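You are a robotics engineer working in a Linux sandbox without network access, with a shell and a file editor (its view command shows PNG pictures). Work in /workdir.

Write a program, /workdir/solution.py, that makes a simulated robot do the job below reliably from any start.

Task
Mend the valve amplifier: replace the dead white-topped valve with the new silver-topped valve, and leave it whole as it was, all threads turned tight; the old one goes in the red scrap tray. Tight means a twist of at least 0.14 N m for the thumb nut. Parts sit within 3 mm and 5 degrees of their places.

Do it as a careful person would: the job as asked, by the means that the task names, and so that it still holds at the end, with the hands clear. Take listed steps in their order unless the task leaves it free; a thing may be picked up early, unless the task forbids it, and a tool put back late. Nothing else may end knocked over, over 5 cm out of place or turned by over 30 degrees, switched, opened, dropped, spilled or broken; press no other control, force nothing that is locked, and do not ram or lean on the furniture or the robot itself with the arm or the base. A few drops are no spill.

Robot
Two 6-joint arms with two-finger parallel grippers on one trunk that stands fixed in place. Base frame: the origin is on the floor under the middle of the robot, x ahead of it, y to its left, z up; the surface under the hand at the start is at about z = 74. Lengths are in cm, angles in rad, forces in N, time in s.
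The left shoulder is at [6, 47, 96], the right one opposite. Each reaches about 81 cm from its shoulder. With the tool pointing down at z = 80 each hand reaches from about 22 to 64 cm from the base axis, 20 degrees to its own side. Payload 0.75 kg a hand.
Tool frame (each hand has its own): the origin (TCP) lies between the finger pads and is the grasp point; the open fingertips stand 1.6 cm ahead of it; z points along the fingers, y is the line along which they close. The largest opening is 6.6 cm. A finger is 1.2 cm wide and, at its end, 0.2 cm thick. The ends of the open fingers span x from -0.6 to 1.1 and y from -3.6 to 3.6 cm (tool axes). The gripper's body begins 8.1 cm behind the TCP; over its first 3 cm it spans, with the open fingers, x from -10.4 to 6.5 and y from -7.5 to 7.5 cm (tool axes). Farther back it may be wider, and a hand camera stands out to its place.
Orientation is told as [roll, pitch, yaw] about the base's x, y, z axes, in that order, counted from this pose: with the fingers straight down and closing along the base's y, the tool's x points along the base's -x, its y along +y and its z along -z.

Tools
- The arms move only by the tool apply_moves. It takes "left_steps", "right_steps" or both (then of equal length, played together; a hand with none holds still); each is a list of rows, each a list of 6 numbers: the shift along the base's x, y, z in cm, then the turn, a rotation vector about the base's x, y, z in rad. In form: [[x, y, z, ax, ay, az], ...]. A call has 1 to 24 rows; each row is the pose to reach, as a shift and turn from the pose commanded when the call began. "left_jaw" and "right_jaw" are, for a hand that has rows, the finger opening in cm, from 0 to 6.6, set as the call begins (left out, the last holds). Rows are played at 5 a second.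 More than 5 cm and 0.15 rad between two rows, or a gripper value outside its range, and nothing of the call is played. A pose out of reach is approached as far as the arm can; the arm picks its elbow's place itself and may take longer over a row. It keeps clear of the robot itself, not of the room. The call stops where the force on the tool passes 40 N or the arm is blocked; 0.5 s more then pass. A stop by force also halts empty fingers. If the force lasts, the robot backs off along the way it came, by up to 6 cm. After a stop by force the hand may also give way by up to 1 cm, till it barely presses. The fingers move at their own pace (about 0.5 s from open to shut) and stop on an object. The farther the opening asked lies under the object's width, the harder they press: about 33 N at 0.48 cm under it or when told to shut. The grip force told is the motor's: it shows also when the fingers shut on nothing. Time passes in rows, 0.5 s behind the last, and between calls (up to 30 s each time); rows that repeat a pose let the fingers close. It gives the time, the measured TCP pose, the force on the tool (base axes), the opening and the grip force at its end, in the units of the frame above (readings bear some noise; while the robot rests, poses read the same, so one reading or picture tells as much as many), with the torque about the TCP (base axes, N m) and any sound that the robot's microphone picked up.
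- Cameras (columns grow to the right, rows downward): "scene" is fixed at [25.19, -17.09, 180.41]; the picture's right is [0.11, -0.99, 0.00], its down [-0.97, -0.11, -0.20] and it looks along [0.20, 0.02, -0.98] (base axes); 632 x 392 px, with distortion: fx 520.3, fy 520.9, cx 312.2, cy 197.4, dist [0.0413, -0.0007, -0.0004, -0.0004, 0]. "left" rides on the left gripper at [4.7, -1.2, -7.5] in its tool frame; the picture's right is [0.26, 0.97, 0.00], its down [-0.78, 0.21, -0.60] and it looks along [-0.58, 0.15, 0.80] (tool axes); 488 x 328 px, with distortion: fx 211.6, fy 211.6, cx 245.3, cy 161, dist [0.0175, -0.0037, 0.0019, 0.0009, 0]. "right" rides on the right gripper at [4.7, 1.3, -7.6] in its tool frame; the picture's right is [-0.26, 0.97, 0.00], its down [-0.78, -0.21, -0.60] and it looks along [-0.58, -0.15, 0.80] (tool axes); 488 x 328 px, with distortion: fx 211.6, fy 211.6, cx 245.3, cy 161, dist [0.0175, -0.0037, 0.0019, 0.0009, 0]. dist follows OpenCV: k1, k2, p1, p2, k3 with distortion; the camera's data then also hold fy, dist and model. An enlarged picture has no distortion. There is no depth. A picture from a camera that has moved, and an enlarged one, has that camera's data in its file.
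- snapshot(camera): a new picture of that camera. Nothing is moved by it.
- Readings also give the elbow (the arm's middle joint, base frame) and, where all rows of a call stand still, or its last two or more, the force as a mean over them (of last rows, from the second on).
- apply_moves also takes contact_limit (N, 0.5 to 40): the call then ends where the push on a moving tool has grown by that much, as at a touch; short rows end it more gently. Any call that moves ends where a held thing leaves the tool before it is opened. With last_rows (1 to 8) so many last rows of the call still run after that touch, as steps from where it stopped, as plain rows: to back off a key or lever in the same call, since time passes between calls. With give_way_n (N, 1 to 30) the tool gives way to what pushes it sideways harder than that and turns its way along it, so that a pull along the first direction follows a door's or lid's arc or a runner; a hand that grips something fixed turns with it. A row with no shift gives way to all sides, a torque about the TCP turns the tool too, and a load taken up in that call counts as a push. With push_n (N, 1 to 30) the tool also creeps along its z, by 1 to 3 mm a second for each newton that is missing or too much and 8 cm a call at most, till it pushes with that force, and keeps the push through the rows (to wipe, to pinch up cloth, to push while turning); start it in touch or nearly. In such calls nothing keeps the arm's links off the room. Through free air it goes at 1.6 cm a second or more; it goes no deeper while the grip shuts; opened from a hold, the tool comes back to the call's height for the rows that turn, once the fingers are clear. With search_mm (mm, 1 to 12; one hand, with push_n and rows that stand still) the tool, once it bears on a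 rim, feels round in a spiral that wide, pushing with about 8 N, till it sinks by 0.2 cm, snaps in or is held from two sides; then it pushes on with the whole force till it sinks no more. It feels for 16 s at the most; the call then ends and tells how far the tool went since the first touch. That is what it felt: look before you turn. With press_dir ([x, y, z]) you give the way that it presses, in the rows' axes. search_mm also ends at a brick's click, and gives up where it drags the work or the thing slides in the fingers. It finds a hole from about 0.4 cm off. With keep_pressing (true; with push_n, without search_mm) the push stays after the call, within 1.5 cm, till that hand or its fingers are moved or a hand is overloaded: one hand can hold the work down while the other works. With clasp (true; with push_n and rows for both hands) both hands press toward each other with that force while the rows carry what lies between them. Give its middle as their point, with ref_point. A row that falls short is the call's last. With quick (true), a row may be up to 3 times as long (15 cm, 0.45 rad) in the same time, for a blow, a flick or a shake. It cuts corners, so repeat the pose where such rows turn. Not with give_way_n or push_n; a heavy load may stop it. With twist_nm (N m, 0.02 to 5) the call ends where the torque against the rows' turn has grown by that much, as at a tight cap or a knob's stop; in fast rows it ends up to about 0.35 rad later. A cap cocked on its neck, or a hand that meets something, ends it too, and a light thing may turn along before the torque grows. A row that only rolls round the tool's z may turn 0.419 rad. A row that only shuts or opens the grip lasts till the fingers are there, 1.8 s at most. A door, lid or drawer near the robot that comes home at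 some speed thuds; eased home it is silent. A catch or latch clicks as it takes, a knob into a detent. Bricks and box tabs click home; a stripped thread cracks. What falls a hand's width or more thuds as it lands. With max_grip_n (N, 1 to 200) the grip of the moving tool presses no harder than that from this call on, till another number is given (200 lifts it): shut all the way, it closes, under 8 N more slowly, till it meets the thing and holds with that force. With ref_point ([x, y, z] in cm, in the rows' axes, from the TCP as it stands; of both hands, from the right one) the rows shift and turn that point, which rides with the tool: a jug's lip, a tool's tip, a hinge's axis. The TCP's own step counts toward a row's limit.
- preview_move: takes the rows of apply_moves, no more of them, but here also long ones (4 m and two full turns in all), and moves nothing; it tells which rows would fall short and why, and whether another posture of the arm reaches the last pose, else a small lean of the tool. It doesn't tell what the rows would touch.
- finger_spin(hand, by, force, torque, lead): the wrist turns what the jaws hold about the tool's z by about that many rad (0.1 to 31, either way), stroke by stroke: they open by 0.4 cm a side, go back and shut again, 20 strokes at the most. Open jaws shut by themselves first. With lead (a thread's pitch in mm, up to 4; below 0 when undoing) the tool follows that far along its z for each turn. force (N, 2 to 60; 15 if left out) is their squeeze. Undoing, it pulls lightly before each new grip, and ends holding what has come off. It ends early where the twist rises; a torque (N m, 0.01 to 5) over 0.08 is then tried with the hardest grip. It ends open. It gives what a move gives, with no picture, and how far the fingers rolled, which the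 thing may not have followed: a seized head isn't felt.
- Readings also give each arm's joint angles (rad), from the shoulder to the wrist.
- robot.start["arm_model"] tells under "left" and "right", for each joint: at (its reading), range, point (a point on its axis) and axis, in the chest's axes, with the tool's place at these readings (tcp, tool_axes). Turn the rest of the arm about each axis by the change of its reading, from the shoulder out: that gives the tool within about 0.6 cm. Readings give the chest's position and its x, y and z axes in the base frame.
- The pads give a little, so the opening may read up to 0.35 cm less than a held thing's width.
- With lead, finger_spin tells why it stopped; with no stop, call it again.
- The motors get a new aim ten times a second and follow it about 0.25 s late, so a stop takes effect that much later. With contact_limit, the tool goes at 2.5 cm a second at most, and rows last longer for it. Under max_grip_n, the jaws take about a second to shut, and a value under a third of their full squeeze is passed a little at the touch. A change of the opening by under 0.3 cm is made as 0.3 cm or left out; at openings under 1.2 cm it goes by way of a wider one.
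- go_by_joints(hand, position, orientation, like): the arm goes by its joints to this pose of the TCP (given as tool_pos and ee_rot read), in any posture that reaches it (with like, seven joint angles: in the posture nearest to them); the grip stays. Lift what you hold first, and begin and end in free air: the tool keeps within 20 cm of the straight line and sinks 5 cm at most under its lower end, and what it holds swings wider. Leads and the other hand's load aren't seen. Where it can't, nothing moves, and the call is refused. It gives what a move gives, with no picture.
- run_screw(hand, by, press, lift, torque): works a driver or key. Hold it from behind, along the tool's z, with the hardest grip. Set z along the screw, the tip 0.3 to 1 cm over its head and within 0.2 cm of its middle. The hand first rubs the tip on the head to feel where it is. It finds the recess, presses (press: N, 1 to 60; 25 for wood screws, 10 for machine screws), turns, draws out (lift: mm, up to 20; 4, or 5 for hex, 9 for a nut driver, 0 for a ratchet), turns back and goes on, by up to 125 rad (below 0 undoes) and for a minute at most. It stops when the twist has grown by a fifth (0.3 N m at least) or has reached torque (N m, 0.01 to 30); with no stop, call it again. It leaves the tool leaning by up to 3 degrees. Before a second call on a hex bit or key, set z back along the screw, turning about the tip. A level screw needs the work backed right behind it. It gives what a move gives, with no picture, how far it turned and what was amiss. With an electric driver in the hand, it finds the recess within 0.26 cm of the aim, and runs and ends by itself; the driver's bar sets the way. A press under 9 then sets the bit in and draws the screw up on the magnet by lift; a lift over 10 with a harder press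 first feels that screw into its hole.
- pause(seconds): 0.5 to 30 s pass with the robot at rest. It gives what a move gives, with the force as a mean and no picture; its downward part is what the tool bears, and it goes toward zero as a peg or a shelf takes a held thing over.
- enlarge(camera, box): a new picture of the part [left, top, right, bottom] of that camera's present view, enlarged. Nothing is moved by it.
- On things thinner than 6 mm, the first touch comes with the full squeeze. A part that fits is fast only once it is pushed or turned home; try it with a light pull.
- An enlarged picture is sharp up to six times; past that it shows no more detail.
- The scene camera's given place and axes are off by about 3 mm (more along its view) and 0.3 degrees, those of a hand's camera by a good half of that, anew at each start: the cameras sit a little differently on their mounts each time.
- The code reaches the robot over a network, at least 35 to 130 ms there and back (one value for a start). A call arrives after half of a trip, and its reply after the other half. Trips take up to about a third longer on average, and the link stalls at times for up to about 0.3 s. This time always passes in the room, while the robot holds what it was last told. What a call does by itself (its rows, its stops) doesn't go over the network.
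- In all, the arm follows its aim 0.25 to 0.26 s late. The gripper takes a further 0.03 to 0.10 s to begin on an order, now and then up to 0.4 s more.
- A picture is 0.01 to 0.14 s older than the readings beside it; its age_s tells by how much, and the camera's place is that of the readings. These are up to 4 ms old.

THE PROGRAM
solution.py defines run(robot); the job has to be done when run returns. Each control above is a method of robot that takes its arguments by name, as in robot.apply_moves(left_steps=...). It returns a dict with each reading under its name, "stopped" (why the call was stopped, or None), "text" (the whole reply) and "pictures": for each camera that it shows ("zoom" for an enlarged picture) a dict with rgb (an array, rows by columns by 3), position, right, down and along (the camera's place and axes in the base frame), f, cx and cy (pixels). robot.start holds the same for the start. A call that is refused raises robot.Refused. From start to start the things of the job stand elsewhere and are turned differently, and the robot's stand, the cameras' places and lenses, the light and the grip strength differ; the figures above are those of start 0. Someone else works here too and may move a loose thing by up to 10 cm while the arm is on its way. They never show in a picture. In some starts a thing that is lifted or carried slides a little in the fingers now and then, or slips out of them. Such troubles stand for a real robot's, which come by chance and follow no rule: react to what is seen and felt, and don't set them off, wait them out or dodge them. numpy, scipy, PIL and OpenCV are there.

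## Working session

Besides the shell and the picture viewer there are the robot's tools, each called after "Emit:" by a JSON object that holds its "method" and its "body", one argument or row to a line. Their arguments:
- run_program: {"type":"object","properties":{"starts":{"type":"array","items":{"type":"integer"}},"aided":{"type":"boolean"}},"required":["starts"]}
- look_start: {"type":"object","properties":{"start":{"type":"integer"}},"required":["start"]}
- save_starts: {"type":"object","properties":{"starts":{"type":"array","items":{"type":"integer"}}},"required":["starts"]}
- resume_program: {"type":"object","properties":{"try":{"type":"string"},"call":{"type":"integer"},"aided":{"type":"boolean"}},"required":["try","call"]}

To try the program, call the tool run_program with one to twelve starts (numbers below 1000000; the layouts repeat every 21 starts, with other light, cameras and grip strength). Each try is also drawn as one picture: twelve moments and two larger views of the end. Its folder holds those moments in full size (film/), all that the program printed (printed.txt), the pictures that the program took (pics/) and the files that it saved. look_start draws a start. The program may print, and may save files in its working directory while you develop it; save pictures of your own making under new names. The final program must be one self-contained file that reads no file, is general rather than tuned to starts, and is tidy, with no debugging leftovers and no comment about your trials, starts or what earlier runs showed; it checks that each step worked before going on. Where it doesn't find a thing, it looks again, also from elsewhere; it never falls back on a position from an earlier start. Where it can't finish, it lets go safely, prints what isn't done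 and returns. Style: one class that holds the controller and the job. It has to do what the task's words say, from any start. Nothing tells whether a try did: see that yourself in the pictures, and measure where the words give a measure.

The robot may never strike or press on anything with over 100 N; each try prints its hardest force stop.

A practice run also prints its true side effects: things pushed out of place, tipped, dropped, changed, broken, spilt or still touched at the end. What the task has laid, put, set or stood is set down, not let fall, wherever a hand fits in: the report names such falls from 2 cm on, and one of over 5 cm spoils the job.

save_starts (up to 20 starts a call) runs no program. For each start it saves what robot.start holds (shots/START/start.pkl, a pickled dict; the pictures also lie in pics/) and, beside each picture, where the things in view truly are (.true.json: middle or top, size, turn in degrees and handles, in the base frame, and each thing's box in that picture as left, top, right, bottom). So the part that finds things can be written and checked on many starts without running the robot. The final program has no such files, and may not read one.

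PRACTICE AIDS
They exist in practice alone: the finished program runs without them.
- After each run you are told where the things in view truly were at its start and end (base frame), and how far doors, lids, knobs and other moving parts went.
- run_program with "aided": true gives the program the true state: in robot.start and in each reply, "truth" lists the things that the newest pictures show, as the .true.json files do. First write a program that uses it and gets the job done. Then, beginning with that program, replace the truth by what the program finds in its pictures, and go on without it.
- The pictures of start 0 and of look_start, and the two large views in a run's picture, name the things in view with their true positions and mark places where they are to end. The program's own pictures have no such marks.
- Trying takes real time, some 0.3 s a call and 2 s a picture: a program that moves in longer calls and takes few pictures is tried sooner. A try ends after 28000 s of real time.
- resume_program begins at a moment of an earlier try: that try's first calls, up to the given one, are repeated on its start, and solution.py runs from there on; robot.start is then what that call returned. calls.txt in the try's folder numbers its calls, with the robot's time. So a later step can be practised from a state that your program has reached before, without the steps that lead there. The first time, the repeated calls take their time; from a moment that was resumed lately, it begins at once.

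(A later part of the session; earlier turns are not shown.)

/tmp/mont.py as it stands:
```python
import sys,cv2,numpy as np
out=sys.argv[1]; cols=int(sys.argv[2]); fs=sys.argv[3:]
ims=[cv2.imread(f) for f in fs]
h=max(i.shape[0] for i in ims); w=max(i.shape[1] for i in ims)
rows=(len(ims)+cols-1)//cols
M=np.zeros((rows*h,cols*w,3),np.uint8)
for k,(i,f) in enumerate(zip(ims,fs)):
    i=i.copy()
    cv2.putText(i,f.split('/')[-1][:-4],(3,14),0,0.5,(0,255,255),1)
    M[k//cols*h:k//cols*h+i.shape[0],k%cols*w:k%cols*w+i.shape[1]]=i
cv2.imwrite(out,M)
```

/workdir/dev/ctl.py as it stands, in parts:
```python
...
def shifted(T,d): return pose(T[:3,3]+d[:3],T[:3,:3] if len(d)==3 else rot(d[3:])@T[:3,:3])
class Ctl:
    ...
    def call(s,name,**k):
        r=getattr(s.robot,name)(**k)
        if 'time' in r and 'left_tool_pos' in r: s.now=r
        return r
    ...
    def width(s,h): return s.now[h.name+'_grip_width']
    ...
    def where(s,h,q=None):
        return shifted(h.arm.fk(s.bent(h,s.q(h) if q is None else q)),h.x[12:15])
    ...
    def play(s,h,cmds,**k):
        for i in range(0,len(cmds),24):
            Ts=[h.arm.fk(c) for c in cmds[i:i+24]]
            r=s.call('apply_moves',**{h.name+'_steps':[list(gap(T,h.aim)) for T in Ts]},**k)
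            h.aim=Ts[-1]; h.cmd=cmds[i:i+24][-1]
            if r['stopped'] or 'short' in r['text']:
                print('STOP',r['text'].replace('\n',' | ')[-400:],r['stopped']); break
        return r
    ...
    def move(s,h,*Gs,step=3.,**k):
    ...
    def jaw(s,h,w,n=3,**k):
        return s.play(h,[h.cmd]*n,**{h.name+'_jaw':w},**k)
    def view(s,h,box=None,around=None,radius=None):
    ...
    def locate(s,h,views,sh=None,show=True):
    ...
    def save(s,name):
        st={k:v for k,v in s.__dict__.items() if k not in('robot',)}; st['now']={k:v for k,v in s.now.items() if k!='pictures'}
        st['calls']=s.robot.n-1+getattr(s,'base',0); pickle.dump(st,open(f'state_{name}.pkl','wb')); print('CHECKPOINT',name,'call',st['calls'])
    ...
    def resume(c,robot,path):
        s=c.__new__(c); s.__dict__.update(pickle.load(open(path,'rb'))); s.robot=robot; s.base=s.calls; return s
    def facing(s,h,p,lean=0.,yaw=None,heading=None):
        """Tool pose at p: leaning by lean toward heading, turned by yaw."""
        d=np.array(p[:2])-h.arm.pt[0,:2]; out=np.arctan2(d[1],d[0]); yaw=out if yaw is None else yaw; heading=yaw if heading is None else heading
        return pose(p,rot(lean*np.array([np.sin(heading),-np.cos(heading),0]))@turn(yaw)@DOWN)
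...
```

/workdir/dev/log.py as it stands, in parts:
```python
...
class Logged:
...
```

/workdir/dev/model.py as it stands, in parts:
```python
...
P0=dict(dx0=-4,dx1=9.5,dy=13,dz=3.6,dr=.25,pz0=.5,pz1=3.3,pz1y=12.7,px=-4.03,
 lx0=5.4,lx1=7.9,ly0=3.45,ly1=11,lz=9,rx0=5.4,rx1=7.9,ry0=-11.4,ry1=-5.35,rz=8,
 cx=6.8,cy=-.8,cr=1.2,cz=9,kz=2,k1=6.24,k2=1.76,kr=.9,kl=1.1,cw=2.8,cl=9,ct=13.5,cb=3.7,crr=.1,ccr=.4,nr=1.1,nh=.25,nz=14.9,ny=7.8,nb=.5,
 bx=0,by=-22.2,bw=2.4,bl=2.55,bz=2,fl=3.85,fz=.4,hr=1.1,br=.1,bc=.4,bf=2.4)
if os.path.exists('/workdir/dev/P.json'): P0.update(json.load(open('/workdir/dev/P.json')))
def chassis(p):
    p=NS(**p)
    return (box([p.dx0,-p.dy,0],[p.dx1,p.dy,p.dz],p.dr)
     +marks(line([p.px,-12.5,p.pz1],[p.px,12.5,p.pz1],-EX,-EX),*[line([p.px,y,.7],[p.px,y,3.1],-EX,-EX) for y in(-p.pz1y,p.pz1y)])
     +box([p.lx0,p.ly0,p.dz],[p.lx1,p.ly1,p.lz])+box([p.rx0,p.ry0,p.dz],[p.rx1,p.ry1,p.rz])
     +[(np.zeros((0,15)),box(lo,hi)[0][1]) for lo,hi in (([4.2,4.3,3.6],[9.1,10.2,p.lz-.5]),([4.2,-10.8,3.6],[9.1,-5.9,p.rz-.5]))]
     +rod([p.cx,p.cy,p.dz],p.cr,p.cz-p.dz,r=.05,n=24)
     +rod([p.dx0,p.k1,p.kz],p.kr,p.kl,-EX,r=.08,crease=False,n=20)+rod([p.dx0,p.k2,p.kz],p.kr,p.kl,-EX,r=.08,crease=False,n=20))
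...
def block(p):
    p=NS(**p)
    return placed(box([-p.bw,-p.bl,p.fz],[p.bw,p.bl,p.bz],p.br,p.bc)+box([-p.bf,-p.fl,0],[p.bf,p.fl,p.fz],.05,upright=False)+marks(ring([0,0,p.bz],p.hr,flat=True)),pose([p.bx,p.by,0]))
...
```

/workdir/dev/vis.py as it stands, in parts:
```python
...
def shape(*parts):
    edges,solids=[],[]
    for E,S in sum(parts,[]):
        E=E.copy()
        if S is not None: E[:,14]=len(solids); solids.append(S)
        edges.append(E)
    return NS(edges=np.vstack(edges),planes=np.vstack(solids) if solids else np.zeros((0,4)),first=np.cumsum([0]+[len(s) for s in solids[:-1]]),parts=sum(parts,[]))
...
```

Emit:
{"method": "resume_program", "body": {
  "try": "010_start13",
  "call": 94,
  "aided": true
}}

```text
start 13: the program ran to its end; ended at 244 s after 81 calls; force stops 0; side effects: amp cage is still touched; picture: runs/011_start13/film.png
truly, at the start (base frame, cm): valve cage middle [45.7, -15.0, 82.6], turned -90.0 degrees; silver-topped valve middle [45.7, -12.6, 81.1], turned -90.0 degrees; silver-topped valve middle [53.4, -35.6, 75.5], turned -55.0 degrees; thumb nut middle [45.7, -7.2, 88.2], turned -90.0 degrees; thumb nut middle [45.7, -22.8, 88.2], turned -90.0 degrees; dead white-topped valve middle [45.7, -17.4, 81.1], turned -90.0 degrees; amp scrap top [46.0, 8.2, 74.4], turned -90.0 degrees; red scrap tray middle [46.0, 8.2, 75.4], turned -90.0 degrees; amplifier chassis middle [48.0, -15.0, 81.3], turned -90.0 degrees
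truly, at the end (base frame, cm): valve retainer middle [45.6, -15.0, 85.1], turned -90.0 degrees; valve cage middle [45.5, -15.2, 95.8], turned -90.0 degrees; silver-topped valve middle [45.6, -12.6, 81.1], turned -90.0 degrees; push-on cap middle [45.6, -9.4, 86.1], turned -90.0 degrees; push-on cap middle [45.6, -20.6, 86.1], turned -90.0 degrees; thumb nut middle [36.1, -35.0, 74.7], turned -140.0 degrees; thumb nut middle [36.0, -30.1, 74.7], turned 32.0 degrees; dead white-topped valve middle [45.6, -17.4, 81.1], turned -90.0 degrees; amp scrap top [46.0, 8.2, 74.4], turned -90.0 degrees; amplifier chassis middle [47.9, -15.0, 81.3], turned -90.0 degrees; red scrap tray middle [46.0, 8.2, 75.4], turned -90.0 degrees; amplifier leaflet middle [75.9, -2.2, 87.3], turned -76.0 degrees; pickup cover middle [51.5, 41.5, 74.9], turned -90.0 degrees; cream coil middle [47.5, 54.0, 74.6], turned -86.0 degrees; black coil middle [54.0, 54.0, 74.6], turned -93.0 degrees
  v19 locate 0.68 n5 far 0.0 [0.01 0.   0.01] [ 0.01 -0.02 -0.  ] resid [0. 0. 0.]
hover 129.6 [ 36.06 -29.92  76.57] [1.5, 1.4, 3.1] 2.09 None
down 130.4 [ 36.   -30.03  76.26] [-2.6, -0.1, 2.9] 2.09 None
down 131.2 [ 36.05 -30.    76.12] [1.5, 0.3, 5.9] 2.09 None
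down 132.0 [ 36.01 -30.02  76.09] [-2.3, -1.8, 15.2] 2.09 None
down 132.8 [ 36.09 -29.98  76.07] [-2.7, -0.5, 20.2] 2.09 None
open 134.8 [ 36.09 -29.98  76.07] [2.5, 1.0, 0.1] 3.17 None
  v21 locate 0.79 n221 far 1.5 [ 0.13  0.13 -0.03] [-0.2   0.36  0.03] resid [ 0.  0. -0.]
grip 144.2 [45.68 -7.38 89.63] [-4.4, -3.9, 1.6] 2.06 None
grip 154.1 [45.7  -7.37 89.69] [16.8, 17.1, 0.6] 2.06 None
grip 164.4 [45.67 -7.18 89.76] [-10.4, -10.0, 1.0] 2.11 None
grip 174.6 [45.63 -7.2  89.85] [10.5, 9.4, -0.5] 2.09 None
grip 184.9 [45.79 -7.1  89.89] [-11.8, -11.1, 0.1] 2.06 None
grip 196.1 [45.62 -7.29 90.03] [15.0, 14.1, 0.1] 2.11 None
grip 206.3 [45.61 -7.3  89.96] [-11.5, -12.2, -0.2] 2.06 None
pull 0.7787139220640995 [6.9, 6.7, -4.3] 2.06
  v22 locate 0.86 n69 far 0.4 [-0.1  -0.09  0.01] [-0.09  0.06  0.11] resid [-0. -0. -0.]
hover 219.5 [ 35.95 -34.98  76.58] [0.0, 1.1, 4.3] 2.06 None
down 220.3 [ 35.96 -34.99  76.36] [0.2, 0.4, 4.1] 2.06 None
down 221.1 [ 35.93 -35.    76.25] [-1.2, -0.8, 10.9] 2.06 None
down 222.0 [ 35.99 -34.99  76.25] [-4.9, -2.5, 21.3] 2.06 None
down 222.8 [ 36.01 -34.99  76.12] [-6.9, -2.5, 24.0] 2.09 None
open 224.8 [ 36.01 -34.97  76.12] [-1.5, -0.6, 0.4] 3.17 None
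62.03784441947937
CHECKPOINT c call 156
  v24 locate 0.82 n336 far 2.0 [ 0.03 -0.1  -0.09] [ 0.29 -0.44  0.07] resid [-0. -0.  0.]
  v25 locate 0.79 n269 far 0.9 [ 0.    0.04 -0.02] [0.05 0.09 0.22] resid [ 0.  0. -0.]
at cage 235.4 [ 45.55 -15.09  86.38] [0.6, 0.5, 3.5] 6.58 None
gripped 236.8 [ 45.61 -15.04  86.44] [-8.2, -5.1, 1.8] 5.54 None
lift 237.9 [ 45.61 -15.21  87.46] [1.9, 0.9, -9.2] 5.54 None
lift 239.2 [ 45.57 -15.29  89.36] [2.4, 1.5, -8.5] 5.54 None
lift 240.7 [ 45.43 -15.14  92.31] [2.0, 1.4, -8.3] 5.54 None
lift 242.3 [ 45.48 -15.18  96.32] [3.2, 2.1, -8.2] 5.54 None
lift 243.8 [ 45.68 -15.17  99.48] [2.2, 1.9, -7.1] 5.54 None
CHECKPOINT d call 174
```

View /workdir/runs/011_start13/film.png

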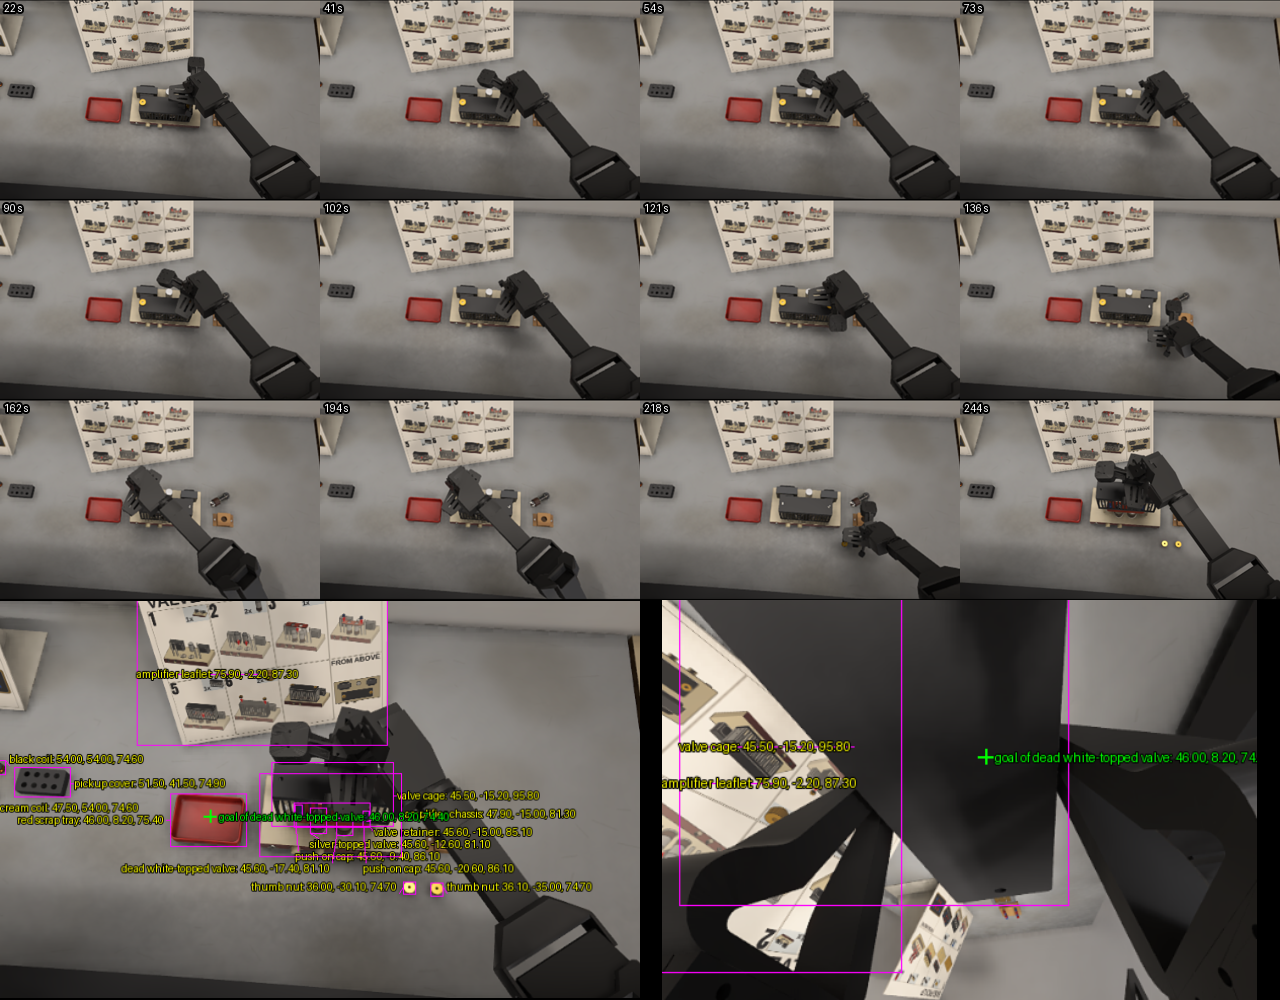

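```bash
cd /workdir/runs/011_start13; ls . pics; python3 /tmp/mont.py /tmp/m.png 3 v019.png v020.png v023.png v024.png v025.png v027.png v030.png v031.png v032.png
```

```text
.:
calls.txt
d019.png
d021.png
d022.png
d024.png
d025.png
film
film.png
log.pkl
pics
printed.txt
solution.py
state_c.pkl
state_d.pkl
v019.png
v020.png
v021.png
v022.png
v023.png
v024.png
v025.png
v026.png
v027.png
v028.png
v029.png
v030.png
v031.png
v032.png

pics:
116_zoom.json
116_zoom.png
119_zoom.json
119_zoom.png
128_zoom.json
128_zoom.png
130_zoom.json
130_zoom.png
178_zoom.json
178_zoom.png
186_zoom.json
186_zoom.png
191_zoom.json
191_zoom.png
193_zoom.json
193_zoom.png
195_zoom.json
195_zoom.png
197_zoom.json
197_zoom.png
199_zoom.json
199_zoom.png
201_zoom.json
201_zoom.png
203_zoom.json
203_zoom.png
205_zoom.json
205_zoom.png
208_zoom.json
208_zoom.png
209_zoom.json
209_zoom.png
```

View /tmp/m.png

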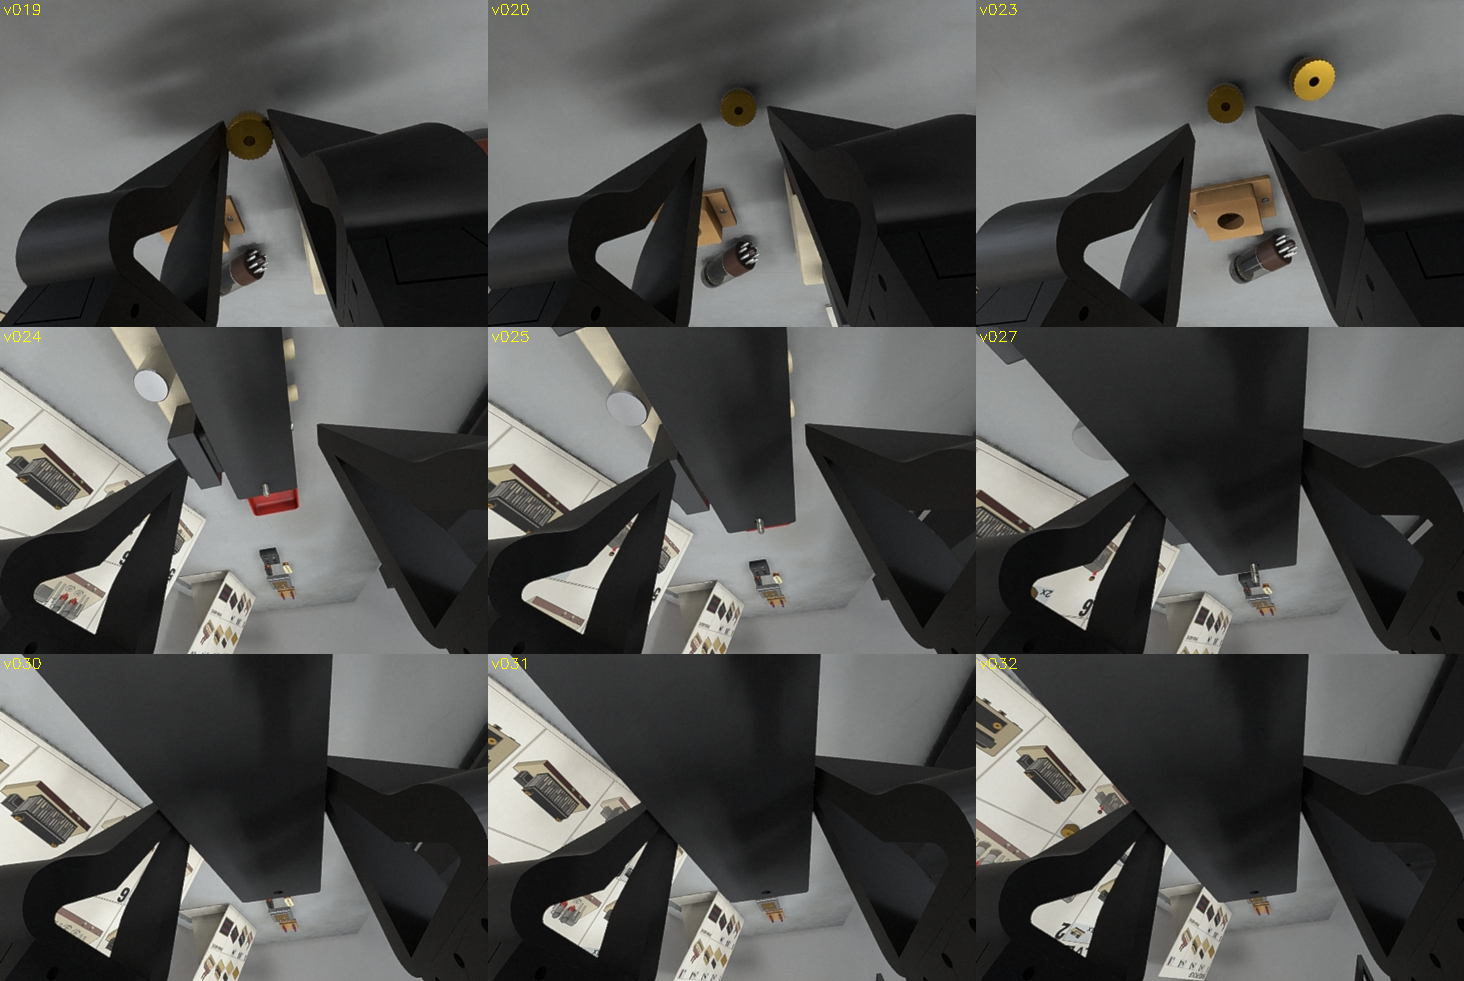

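```bash
cd /workdir; cat > solution.py <<'EOF'
import sys; sys.path.insert(0,'/workdir/dev')
from ctl import *; from log import Logged
def run(robot):
    t0=time.time()
    s=Ctl.resume(Logged(robot),'/workdir/runs/011_start13/state_d.pkl'); h=s.R
    def rep(t): print(t,s.now['time'],s.where(h)[:3,3],s.now['right_contact_force'],s.width(h),s.now['stopped'])
    print([t for t in robot.start.get('truth',[])])
    p=np.array([29,-12,74+9.7-1.06]); F=lambda p:s.facing(h,p,yaw=np.pi/2,lean=.25)
    s.move(h,F([p[0],p[1],99.5]),F(p+[0,0,.8]),step=3); rep('hover')
    for i in range(6):
        c=h.cmd; s.play(h,[h.arm.ik(shifted(h.aim,[0,0,-.3]),c)]); rep('down')
        if s.now['right_contact_force'][2]>9: break
    s.jaw(h,6.6,2); s.move(h,F(p+[0,0,6])); s.view(h)
    s.shape=shape(chassis(P0),block(P0))
    A=s.amp[:3,3]
    s.move(h,s.facing(h,[36,-20,97],yaw=0))
    s.save('e')
    for p,yaw,lean in (([-6,0,17],0,0),([-3,0,16],0,0),([0,-2.4,15.5],0,0),([-3,-5.6,16],0,0),([-8,0,15],0,.5),([0,-10,15],np.pi/2,.4),([0,-4,17],np.pi/2,0)):
        s.move(h,s.facing(h,A+p,yaw=yaw,lean=lean)); s.locate(h,[s.view(h)])
        s.view(h,around=A+[0,-2.4,10],radius=4); s.view(h,around=A+[0,-5.6,12],radius=2)
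    for t in s.now.get('truth',[]): print(t)
    r=s.call('enlarge',camera='scene',box=[250,150,410,250])
    for t in r.get('truth',[]): print(t)
    s.save('f')
EOF
```

```text
(no output)
```

Emit:
{"method": "resume_program", "body": {
  "try": "011_start13",
  "call": 174,
  "aided": true
}}

```text
start 13: the program ran to its end; ended at 273 s after 37 calls; force stops 1, the hardest at 40 N; side effects: none; picture: runs/012_start13/film.png
truly, at the start (base frame, cm): valve cage middle [45.7, -15.0, 82.6], turned -90.0 degrees; silver-topped valve middle [45.7, -12.6, 81.1], turned -90.0 degrees; silver-topped valve middle [53.4, -35.6, 75.5], turned -55.0 degrees; thumb nut middle [45.7, -7.2, 88.2], turned -90.0 degrees; thumb nut middle [45.7, -22.8, 88.2], turned -90.0 degrees; dead white-topped valve middle [45.7, -17.4, 81.1], turned -90.0 degrees; amp scrap top [46.0, 8.2, 74.4], turned -90.0 degrees; red scrap tray middle [46.0, 8.2, 75.4], turned -90.0 degrees; amplifier chassis middle [48.0, -15.0, 81.3], turned -90.0 degrees
truly, at the end (base frame, cm): valve retainer middle [45.6, -15.0, 85.1], turned -90.0 degrees; valve cage middle [28.7, -11.7, 78.9], turned -90.0 degrees; silver-topped valve middle [45.6, -12.6, 81.1], turned -90.0 degrees; silver-topped valve middle [53.4, -35.6, 75.5], turned -55.0 degrees; push-on cap middle [45.6, -9.4, 86.1], turned -90.0 degrees; push-on cap middle [45.6, -20.6, 86.1], turned -90.0 degrees; dead white-topped valve middle [45.6, -17.4, 81.1], turned -90.0 degrees; amp scrap top [46.0, 8.2, 74.4], turned -90.0 degrees; amplifier chassis middle [47.9, -15.0, 81.3], turned -90.0 degrees; red scrap tray middle [46.0, 8.2, 75.4], turned -90.0 degrees; pickup cover middle [51.5, 41.5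, 74.9], turned -90.0 degrees; amplifier leaflet middle [75.9, -2.2, 87.3], turned -76.0 degrees; cream coil middle [47.5, 54.0, 74.6], turned -86.0 degrees; black coil middle [54.0, 54.0, 74.6], turned -93.0 degrees
74.9], 'size': [8.9, 4.9, 1.8], 'yaw': -90.0, 'tilt': 0, 'foot_top_z': [74.0, 75.7]}
{'name': 'amplifier leaflet', 'centre': [75.9, -2.2, 87.3], 'size': [42.0, 19.3, 26.5], 'yaw': -76.0, 'tilt': 0, 'foot_top_z': [74.0, 100.5]}
{'name': 'cream coil', 'centre': [47.5, 54.0, 74.6], 'size': [8.4, 2.2, 1.3], 'yaw': -86.0, 'tilt': 0, 'foot_top_z': [74.0, 75.3]}
{'name': 'black coil', 'centre': [54.0, 54.0, 74.6], 'size': [8.4, 2.2, 1.3], 'yaw': -93.0, 'tilt': 0, 'foot_top_z': [74.0, 75.3]}
{'name': 'valve retainer', 'centre': [45.6, -15.0, 85.1], 'size': [13.2, 3.6, 0.3], 'yaw': -90.0, 'tilt': 0, 'foot_top_z': [85.0, 85.3]}
{'name': 'valve cage', 'centre': [28.7, -11.7, 78.9], 'size': [18.0, 5.6, 9.8], 'yaw': -90.0, 'tilt': 0, 'foot_top_z': [74.0, 83.8]}
{'name': 'silver-topped valve', 'centre': [45.6, -12.6, 81.1], 'size': [3.0, 3.0, 8.5], 'yaw': -90.0, 'tilt': 0, 'foot_top_z': [76.8, 85.4]}
{'name': 'silver-topped valve', 'centre': [53.4, -35.6, 75.5], 'size': [3.0, 3.0, 8.5], 'yaw': -55.0, 'tilt': 91, 'foot_top_z': [73.9, 77.1]}
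{'name': 'push-on cap', 'centre': [45.6, -9.4, 86.1], 'size': [1.5, 1.5, 1.6], 'yaw': -90.0, 'tilt': 0, 'foot_top_z': [85.3, 87.0]}
{'name': 'thumb nut', 'centre': [36.1, -35.0, 74.7], 'size': [2.2, 2.2, 1.4], 'yaw': -140.0, 'tilt': 0, 'foot_top_z': [74.0, 75.4]}
{'name': 'thumb nut', 'centre': [36.0, -30.1, 74.7], 'size': [2.2, 2.2, 1.4], 'yaw': 32.0, 'tilt': 0, 'foot_top_z': [74.0, 75.4]}
{'name': 'dead white-topped valve', 'centre': [45.6, -17.4, 81.1], 'size': [3.0, 3.0, 8.5], 'yaw': -90.0, 'tilt': 0, 'foot_top_z': [76.8, 85.4]}
{'name': 'amp scrap', 'top': [46.0, 8.2, 74.4], 'size': [12.4, 8.4], 'yaw': -90.0}
{'name': 'amplifier chassis', 'centre': [47.9, -15.0, 81.3], 'size': [26.0, 14.7, 14.6], 'yaw': -90.0, 'tilt': 0, 'foot_top_z': [74.0, 88.6]}
{'name': 'red scrap tray', 'centre': [46.0, 8.2, 75.4], 'size': [13.0, 9.0, 2.8], 'yaw': -90.0, 'tilt': 0, 'foot_top_z': [74.0, 76.8]}
{'name': 'pickup cover', 'centre': [51.5, 41.5, 74.9], 'size': [8.9, 4.9, 1.8], 'yaw': -90.0, 'tilt': 0, 'foot_top_z': [74.0, 75.7]}
{'name': 'amplifier leaflet', 'centre': [75.9, -2.2, 87.3], 'size': [42.0, 19.3, 26.5], 'yaw': -76.0, 'tilt': 0, 'foot_top_z': [74.0, 100.5]}
{'name': 'cream coil', 'centre': [47.5, 54.0, 74.6], 'size': [8.4, 2.2, 1.3], 'yaw': -86.0, 'tilt': 0, 'foot_top_z': [74.0, 75.3]}
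{'name': 'black coil', 'centre': [54.0, 54.0, 74.6], 'size': [8.4, 2.2, 1.3], 'yaw': -93.0, 'tilt': 0, 'foot_top_z': [74.0, 75.3]}
CHECKPOINT f call 211
```

```bash
cd /workdir/runs/012_start13; grep -v "^{'name\|^\[{" printed.txt | cut -c1-600; ls; python3 /tmp/mont.py /tmp/m.png 3 v03[4-9].png v04[0-5].png;  python3 /tmp/mont.py /tmp/m2.png 3 v04[6-9].png v05[0-4].png
```

```text
hover 247.1 [ 28.66 -12.17  83.39] [0.2, -0.1, 2.5] 5.54 None
down 247.9 [ 28.73 -12.11  83.06] [0.1, 0.3, 1.8] 5.54 None
down 248.7 [ 28.75 -12.04  82.81] [-0.7, -0.9, 3.6] 5.54 None
down 249.5 [ 28.76 -12.03  82.73] [-4.0, -4.9, 11.6] 5.54 None
CHECKPOINT e call 182
  v34 locate 0.79 n436 far 1.7 [-0.    0.18  0.07] [-0.22 -0.28 -0.3 ] resid [-0.  0. -0.]
  v37 locate 0.82 n471 far 0.6 [-0.04  0.03 -0.05] [-0.04 -0.11 -0.04] resid [-0.  0. -0.]
  v40 locate 0.74 n288 far 0.6 [-0.04 -0.01  0.03] [-0.12 -0.01 -0.06] resid [0. 0. 0.]
  v43 locate 0.82 n433 far 0.2 [0.03 0.   0.01] [ 0.01 -0.12 -0.  ] resid [-0.  0.  0.]
  v46 locate 0.73 n473 far 0.7 [ 0.02 -0.06 -0.05] [ 0.    0.1  -0.51] resid [ 0. -0.  0.]
STOP 41.2, 123.8] | right joints allow a turn about the tool's z of: [4.014, -1.92] | chest position: [-0.03, -0.02, 96.0] | chest axes: [[1.0, 0.0, 0.0004], [0.0, 1.0, 0.0001], [-0.0004, -0.0001, 1.0]] | stops so far: 1, the hardest at 40 N | stopped in row 13 (right hand): the force on the tool passed its limit at 40 N (the readings are from after the stop); the commanded pose is now the measured one stopped in row 13 (right hand): the force on the tool passed its limit at 40 N (the readings are from after the stop); the commanded pose is now the measured one
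  v49 locate 0.76 n358 far 0.9 [ 0.05 -0.04  0.12] [ 0.07  0.17 -0.01] resid [ 0. -0.  0.]
  v52 locate 0.83 n328 far 0.3 [-0.05 -0.02 -0.03] [-0.07  0.04 -0.09] resid [-0. -0. -0.]
CHECKPOINT f call 211
calls.txt
d034.png
d037.png
d040.png
d043.png
d046.png
d049.png
d052.png
film
film.png
log.pkl
pics
printed.txt
solution.py
state_e.pkl
state_f.pkl
v033.png
v034.png
v035.png
v036.png
v037.png
v038.png
v039.png
v040.png
v041.png
v042.png
v043.png
v044.png
v045.png
v046.png
v047.png
v048.png
v049.png
v050.png
v051.png
v052.png
v053.png
v054.png
```

View /tmp/m.png

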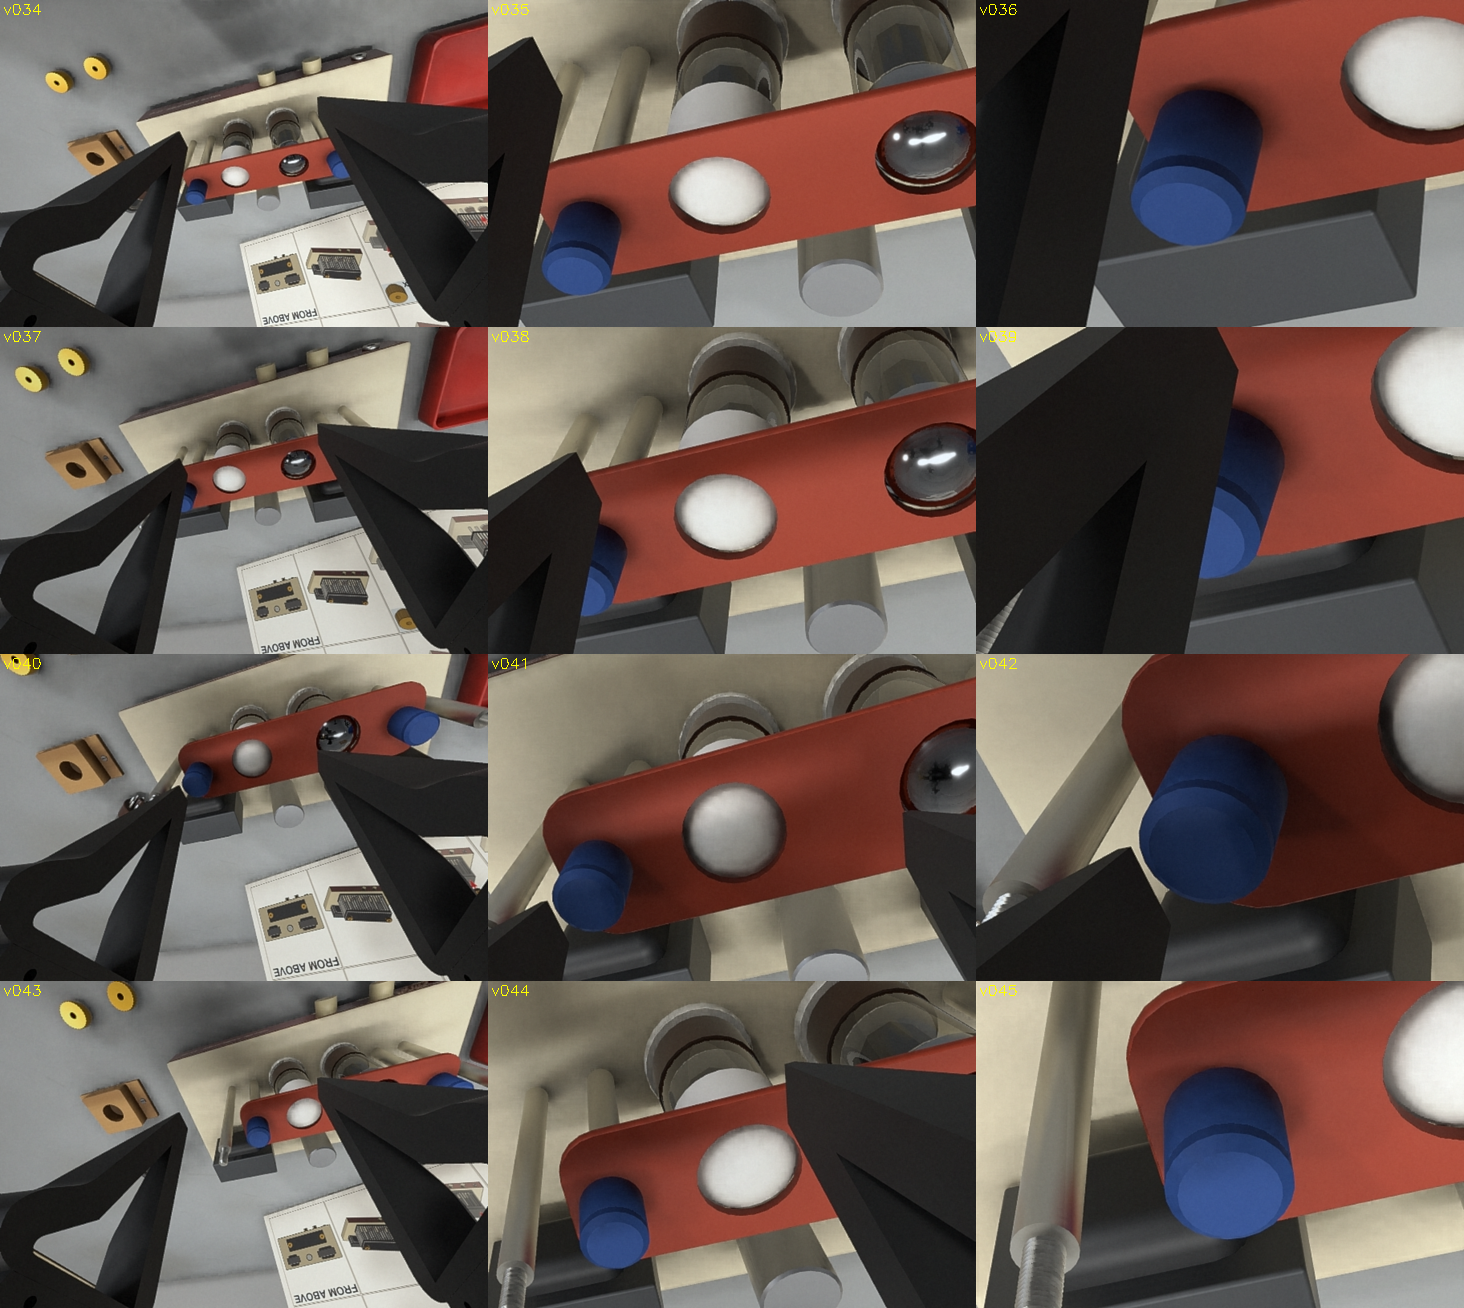

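View /tmp/m2.png

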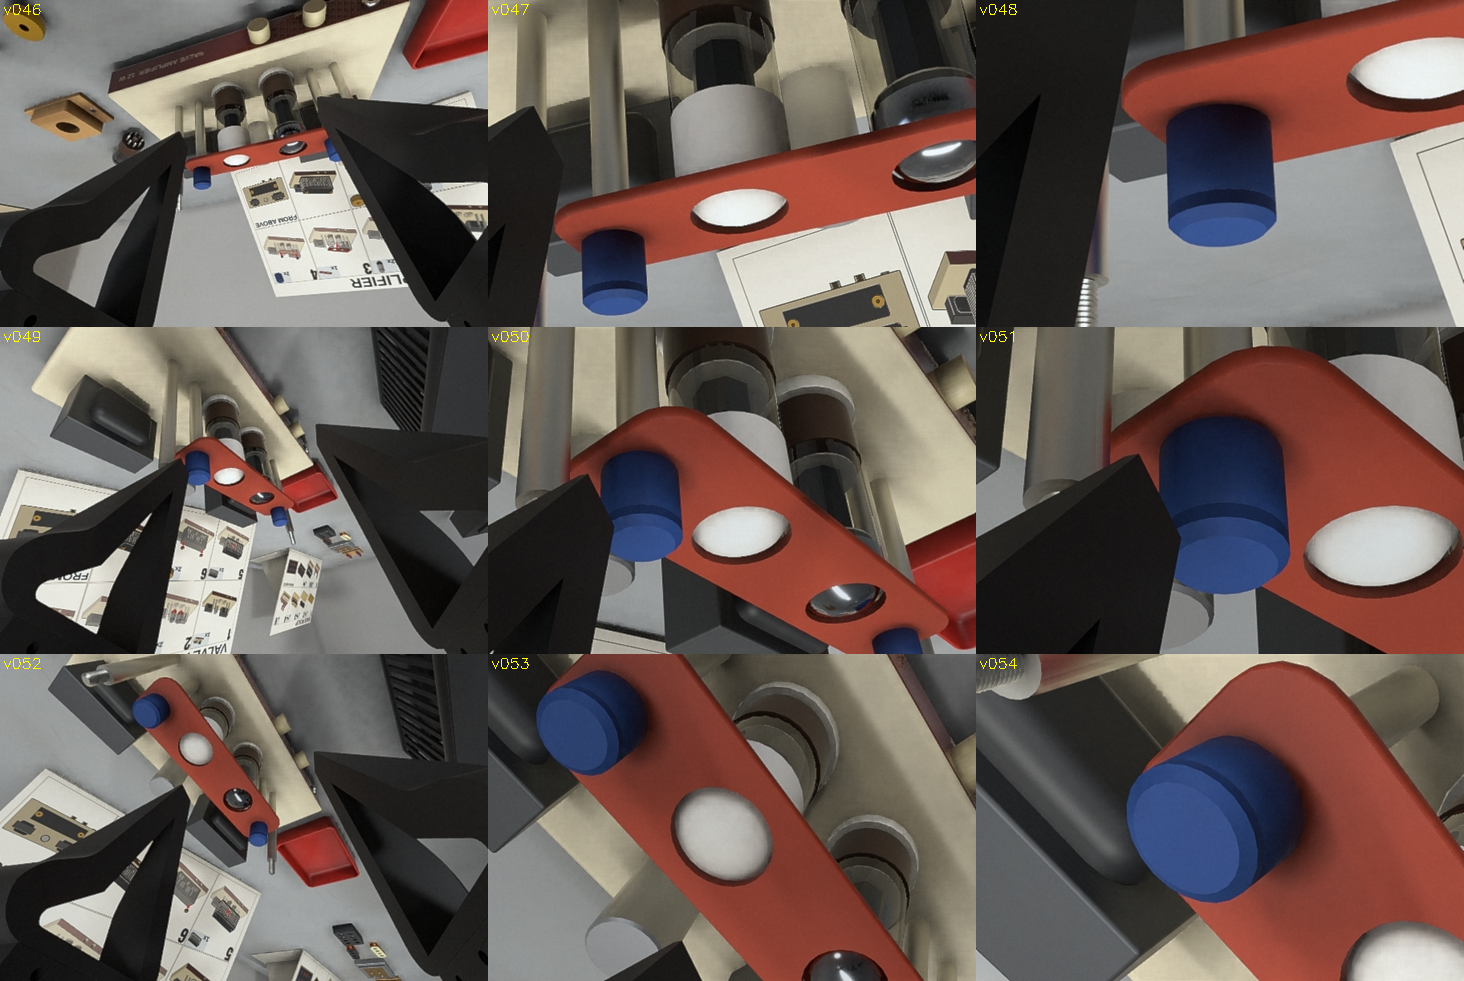

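```bash
cd /workdir; cat > solution.py <<'EOF'
import sys; sys.path.insert(0,'/workdir/dev')
from ctl import *; from log import Logged
def run(robot):
    t0=time.time()
    s=Ctl.resume(Logged(robot),'/workdir/runs/012_start13/state_e.pkl'); h=s.R
    def rep(t): print(t,s.now['time'],s.where(h)[:3,3],s.now['right_contact_force'],s.width(h),s.now['right_gripper_force'],s.now['stopped'],[l for l in s.now['text'].split('\n') if 'sound' in l or 'hear' in l])
    def down(d=.25,n=6,F=9):
        for i in range(n):
            s.play(h,[h.arm.ik(shifted(h.aim,[0,0,-d]),h.cmd)]); rep('down')
            if d>0 and s.now['right_contact_force'][2]>F: break
    A=s.amp[:3,3]; Y=np.pi/2
    F=lambda p,lean=0:s.facing(h,np.array(p,float),yaw=Y,lean=lean)
    for y,P in((-5.6,[37,-19,74]),(5.6,[37,-24,74])):
        s.move(h,F(A+[0,y,18]),right_jaw=3.2); s.locate(h,[s.view(h)])
        s.move(h,F(A+[0,y,13.3]),step=1); rep('at'); s.view(h,around=A+[0,y,12],radius=2)
        s.jaw(h,0,2); rep('grip'); s.view(h,around=A+[0,y,12],radius=2)
        down(-.25,9)
        s.move(h,F(A+[0,y,18]),step=1); s.locate(h,[s.view(h)]); s.view(h,around=A+[0,y,11.5],radius=1.5)
        P=np.array(P,float)
        s.move(h,F(P+[0,0,19]),F(P+[0,0,2.5])); down(); s.jaw(h,3.2,2); s.move(h,F(P+[0,0,6])); s.view(h); s.move(h,F(P+[0,0,19]))
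    s.save('g')
    s.move(h,F(A+[0,-3,18]),right_jaw=5.2); s.locate(h,[s.view(h)]); s.view(h,around=A+[0,-5.6,11.5],radius=1.5); s.view(h,around=A+[0,5.6,11.5],radius=1.5)
    s.move(h,F(A+[0,0,17])); s.locate(h,[s.view(h)])
    s.move(h,F(A+[0,0,11.9]),step=1); rep('at'); s.view(h)
    s.jaw(h,0,2); rep('grip'); s.view(h)
    down(-.3,6)
    s.move(h,F(A+[0,0,18]),step=1); s.locate(h,[s.view(h)])
    s.save('h')
    for t in s.now.get('truth',[]): print(t)
EOF
```

```text
(no output)
```

Emit:
{"method": "resume_program", "body": {
  "try": "012_start13",
  "call": 182,
  "aided": true
}}

```text
start 13: the program ran to its end; ended at 318 s after 68 calls; force stops 0; side effects: amp retainer is still touched; picture: runs/013_start13/film.png
truly, at the start (base frame, cm): valve cage middle [45.7, -15.0, 82.6], turned -90.0 degrees; silver-topped valve middle [45.7, -12.6, 81.1], turned -90.0 degrees; silver-topped valve middle [53.4, -35.6, 75.5], turned -55.0 degrees; thumb nut middle [45.7, -7.2, 88.2], turned -90.0 degrees; thumb nut middle [45.7, -22.8, 88.2], turned -90.0 degrees; dead white-topped valve middle [45.7, -17.4, 81.1], turned -90.0 degrees; amp scrap top [46.0, 8.2, 74.4], turned -90.0 degrees; red scrap tray middle [46.0, 8.2, 75.4], turned -90.0 degrees; amplifier chassis middle [48.0, -15.0, 81.3], turned -90.0 degrees
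truly, at the end (base frame, cm): valve retainer middle [45.6, -15.1, 91.4], turned -90.0 degrees; valve cage middle [28.7, -11.7, 78.9], turned -90.0 degrees; silver-topped valve middle [45.6, -12.6, 81.1], turned -90.0 degrees; silver-topped valve middle [53.4, -35.6, 75.5], turned -55.0 degrees; push-on cap middle [37.1, -23.9, 74.8], turned -87.0 degrees; push-on cap middle [37.4, -18.3, 74.8], turned -93.0 degrees; thumb nut middle [36.1, -35.0, 74.7], turned -140.0 degrees; thumb nut middle [36.0, -30.1, 74.7], turned 32.0 degrees; dead white-topped valve middle [45.6, -17.4, 81.1], turned -90.0 degrees; amp scrap top [46.0, 8.2, 74.4], turned -90.0 degrees; amplifier chassis middle [47.9, -15.0, 81.3], turned -90.0 degrees; red scrap tray middle [46.0, 8.2, 75.4], turned -90.0 degrees; amplifier leaflet middle [75.9, -2.2, 87.3], turned -76.0 degrees; pickup cover middle [51.5, 41.5, 74.9], turned -90.0 degrees; cream coil middle [47.5, 54.0, 74.6], turned -86.0 degrees; black coil middle [54.0, 54.0, 74.6], turned -93.0 degrees
.67 -15.    85.9 ] [-8.8, -6.7, -0.6] 3.46 31.8 None []
down 313.2 [ 45.69 -15.06  86.03] [-7.4, -6.1, -1.0] 3.46 31.1 None []
down 314.0 [ 45.68 -15.06  86.17] [-6.4, -4.6, -1.8] 3.46 32.2 None []
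down 314.7 [ 45.69 -15.05  86.28] [-4.1, -3.0, -2.9] 3.46 32.1 None []
down 315.5 [ 45.61 -15.12  86.35] [-2.0, -1.5, -4.2] 3.46 32.5 None []
down 316.3 [ 45.62 -15.11  86.41] [0.9, 0.5, -5.7] 3.46 31.8 None []
  v52 locate 0.72 n228 far 0.6 [0.01 0.03 0.03] [ 0.06 -0.11 -0.17] resid [ 0. -0.  0.]
CHECKPOINT h call 250
{'name': 'valve retainer', 'centre': [45.6, -15.1, 91.4], 'size': [13.2, 3.6, 0.3], 'yaw': -90.0, 'tilt': 1, 'foot_top_z': [91.2, 91.6]}
{'name': 'valve cage', 'centre': [28.7, -11.7, 78.9], 'size': [18.0, 5.6, 9.8], 'yaw': -90.0, 'tilt': 0, 'foot_top_z': [74.0, 83.8]}
{'name': 'silver-topped valve', 'centre': [45.6, -12.6, 81.1], 'size': [3.0, 3.0, 8.5], 'yaw': -90.0, 'tilt': 0, 'foot_top_z': [76.8, 85.4]}
{'name': 'push-on cap', 'centre': [37.1, -23.9, 74.8], 'size': [1.5, 1.5, 1.6], 'yaw': -87.0, 'tilt': 0, 'foot_top_z': [74.0, 75.6]}
{'name': 'push-on cap', 'centre': [37.4, -18.3, 74.8], 'size': [1.5, 1.5, 1.6], 'yaw': -93.0, 'tilt': 0, 'foot_top_z': [74.0, 75.6]}
{'name': 'thumb nut', 'centre': [36.1, -35.0, 74.7], 'size': [2.2, 2.2, 1.4], 'yaw': -140.0, 'tilt': 0, 'foot_top_z': [74.0, 75.4]}
{'name': 'thumb nut', 'centre': [36.0, -30.1, 74.7], 'size': [2.2, 2.2, 1.4], 'yaw': 32.0, 'tilt': 0, 'foot_top_z': [74.0, 75.4]}
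{'name': 'dead white-topped valve', 'centre': [45.6, -17.4, 81.1], 'size': [3.0, 3.0, 8.5], 'yaw': -90.0, 'tilt': 0, 'foot_top_z': [76.8, 85.4]}
{'name': 'amp scrap', 'top': [46.0, 8.2, 74.4], 'size': [12.4, 8.4], 'yaw': -90.0}
{'name': 'amplifier chassis', 'centre': [47.9, -15.0, 81.3], 'size': [26.0, 14.7, 14.6], 'yaw': -90.0, 'tilt': 0, 'foot_top_z': [74.0, 88.6]}
{'name': 'red scrap tray', 'centre': [46.0, 8.2, 75.4], 'size': [13.0, 9.0, 2.8], 'yaw': -90.0, 'tilt': 0, 'foot_top_z': [74.0, 76.8]}
{'name': 'amplifier leaflet', 'centre': [75.9, -2.2, 87.3], 'size': [42.0, 19.3, 26.5], 'yaw': -76.0, 'tilt': 0, 'foot_top_z': [74.0, 100.5]}
{'name': 'pickup cover', 'centre': [51.5, 41.5, 74.9], 'size': [8.9, 4.9, 1.8], 'yaw': -90.0, 'tilt': 0, 'foot_top_z': [74.0, 75.7]}
{'name': 'cream coil', 'centre': [47.5, 54.0, 74.6], 'size': [8.4, 2.2, 1.3], 'yaw': -86.0, 'tilt': 0, 'foot_top_z': [74.0, 75.3]}
{'name': 'black coil', 'centre': [54.0, 54.0, 74.6], 'size': [8.4, 2.2, 1.3], 'yaw': -93.0, 'tilt': 0, 'foot_top_z': [74.0, 75.3]}
```

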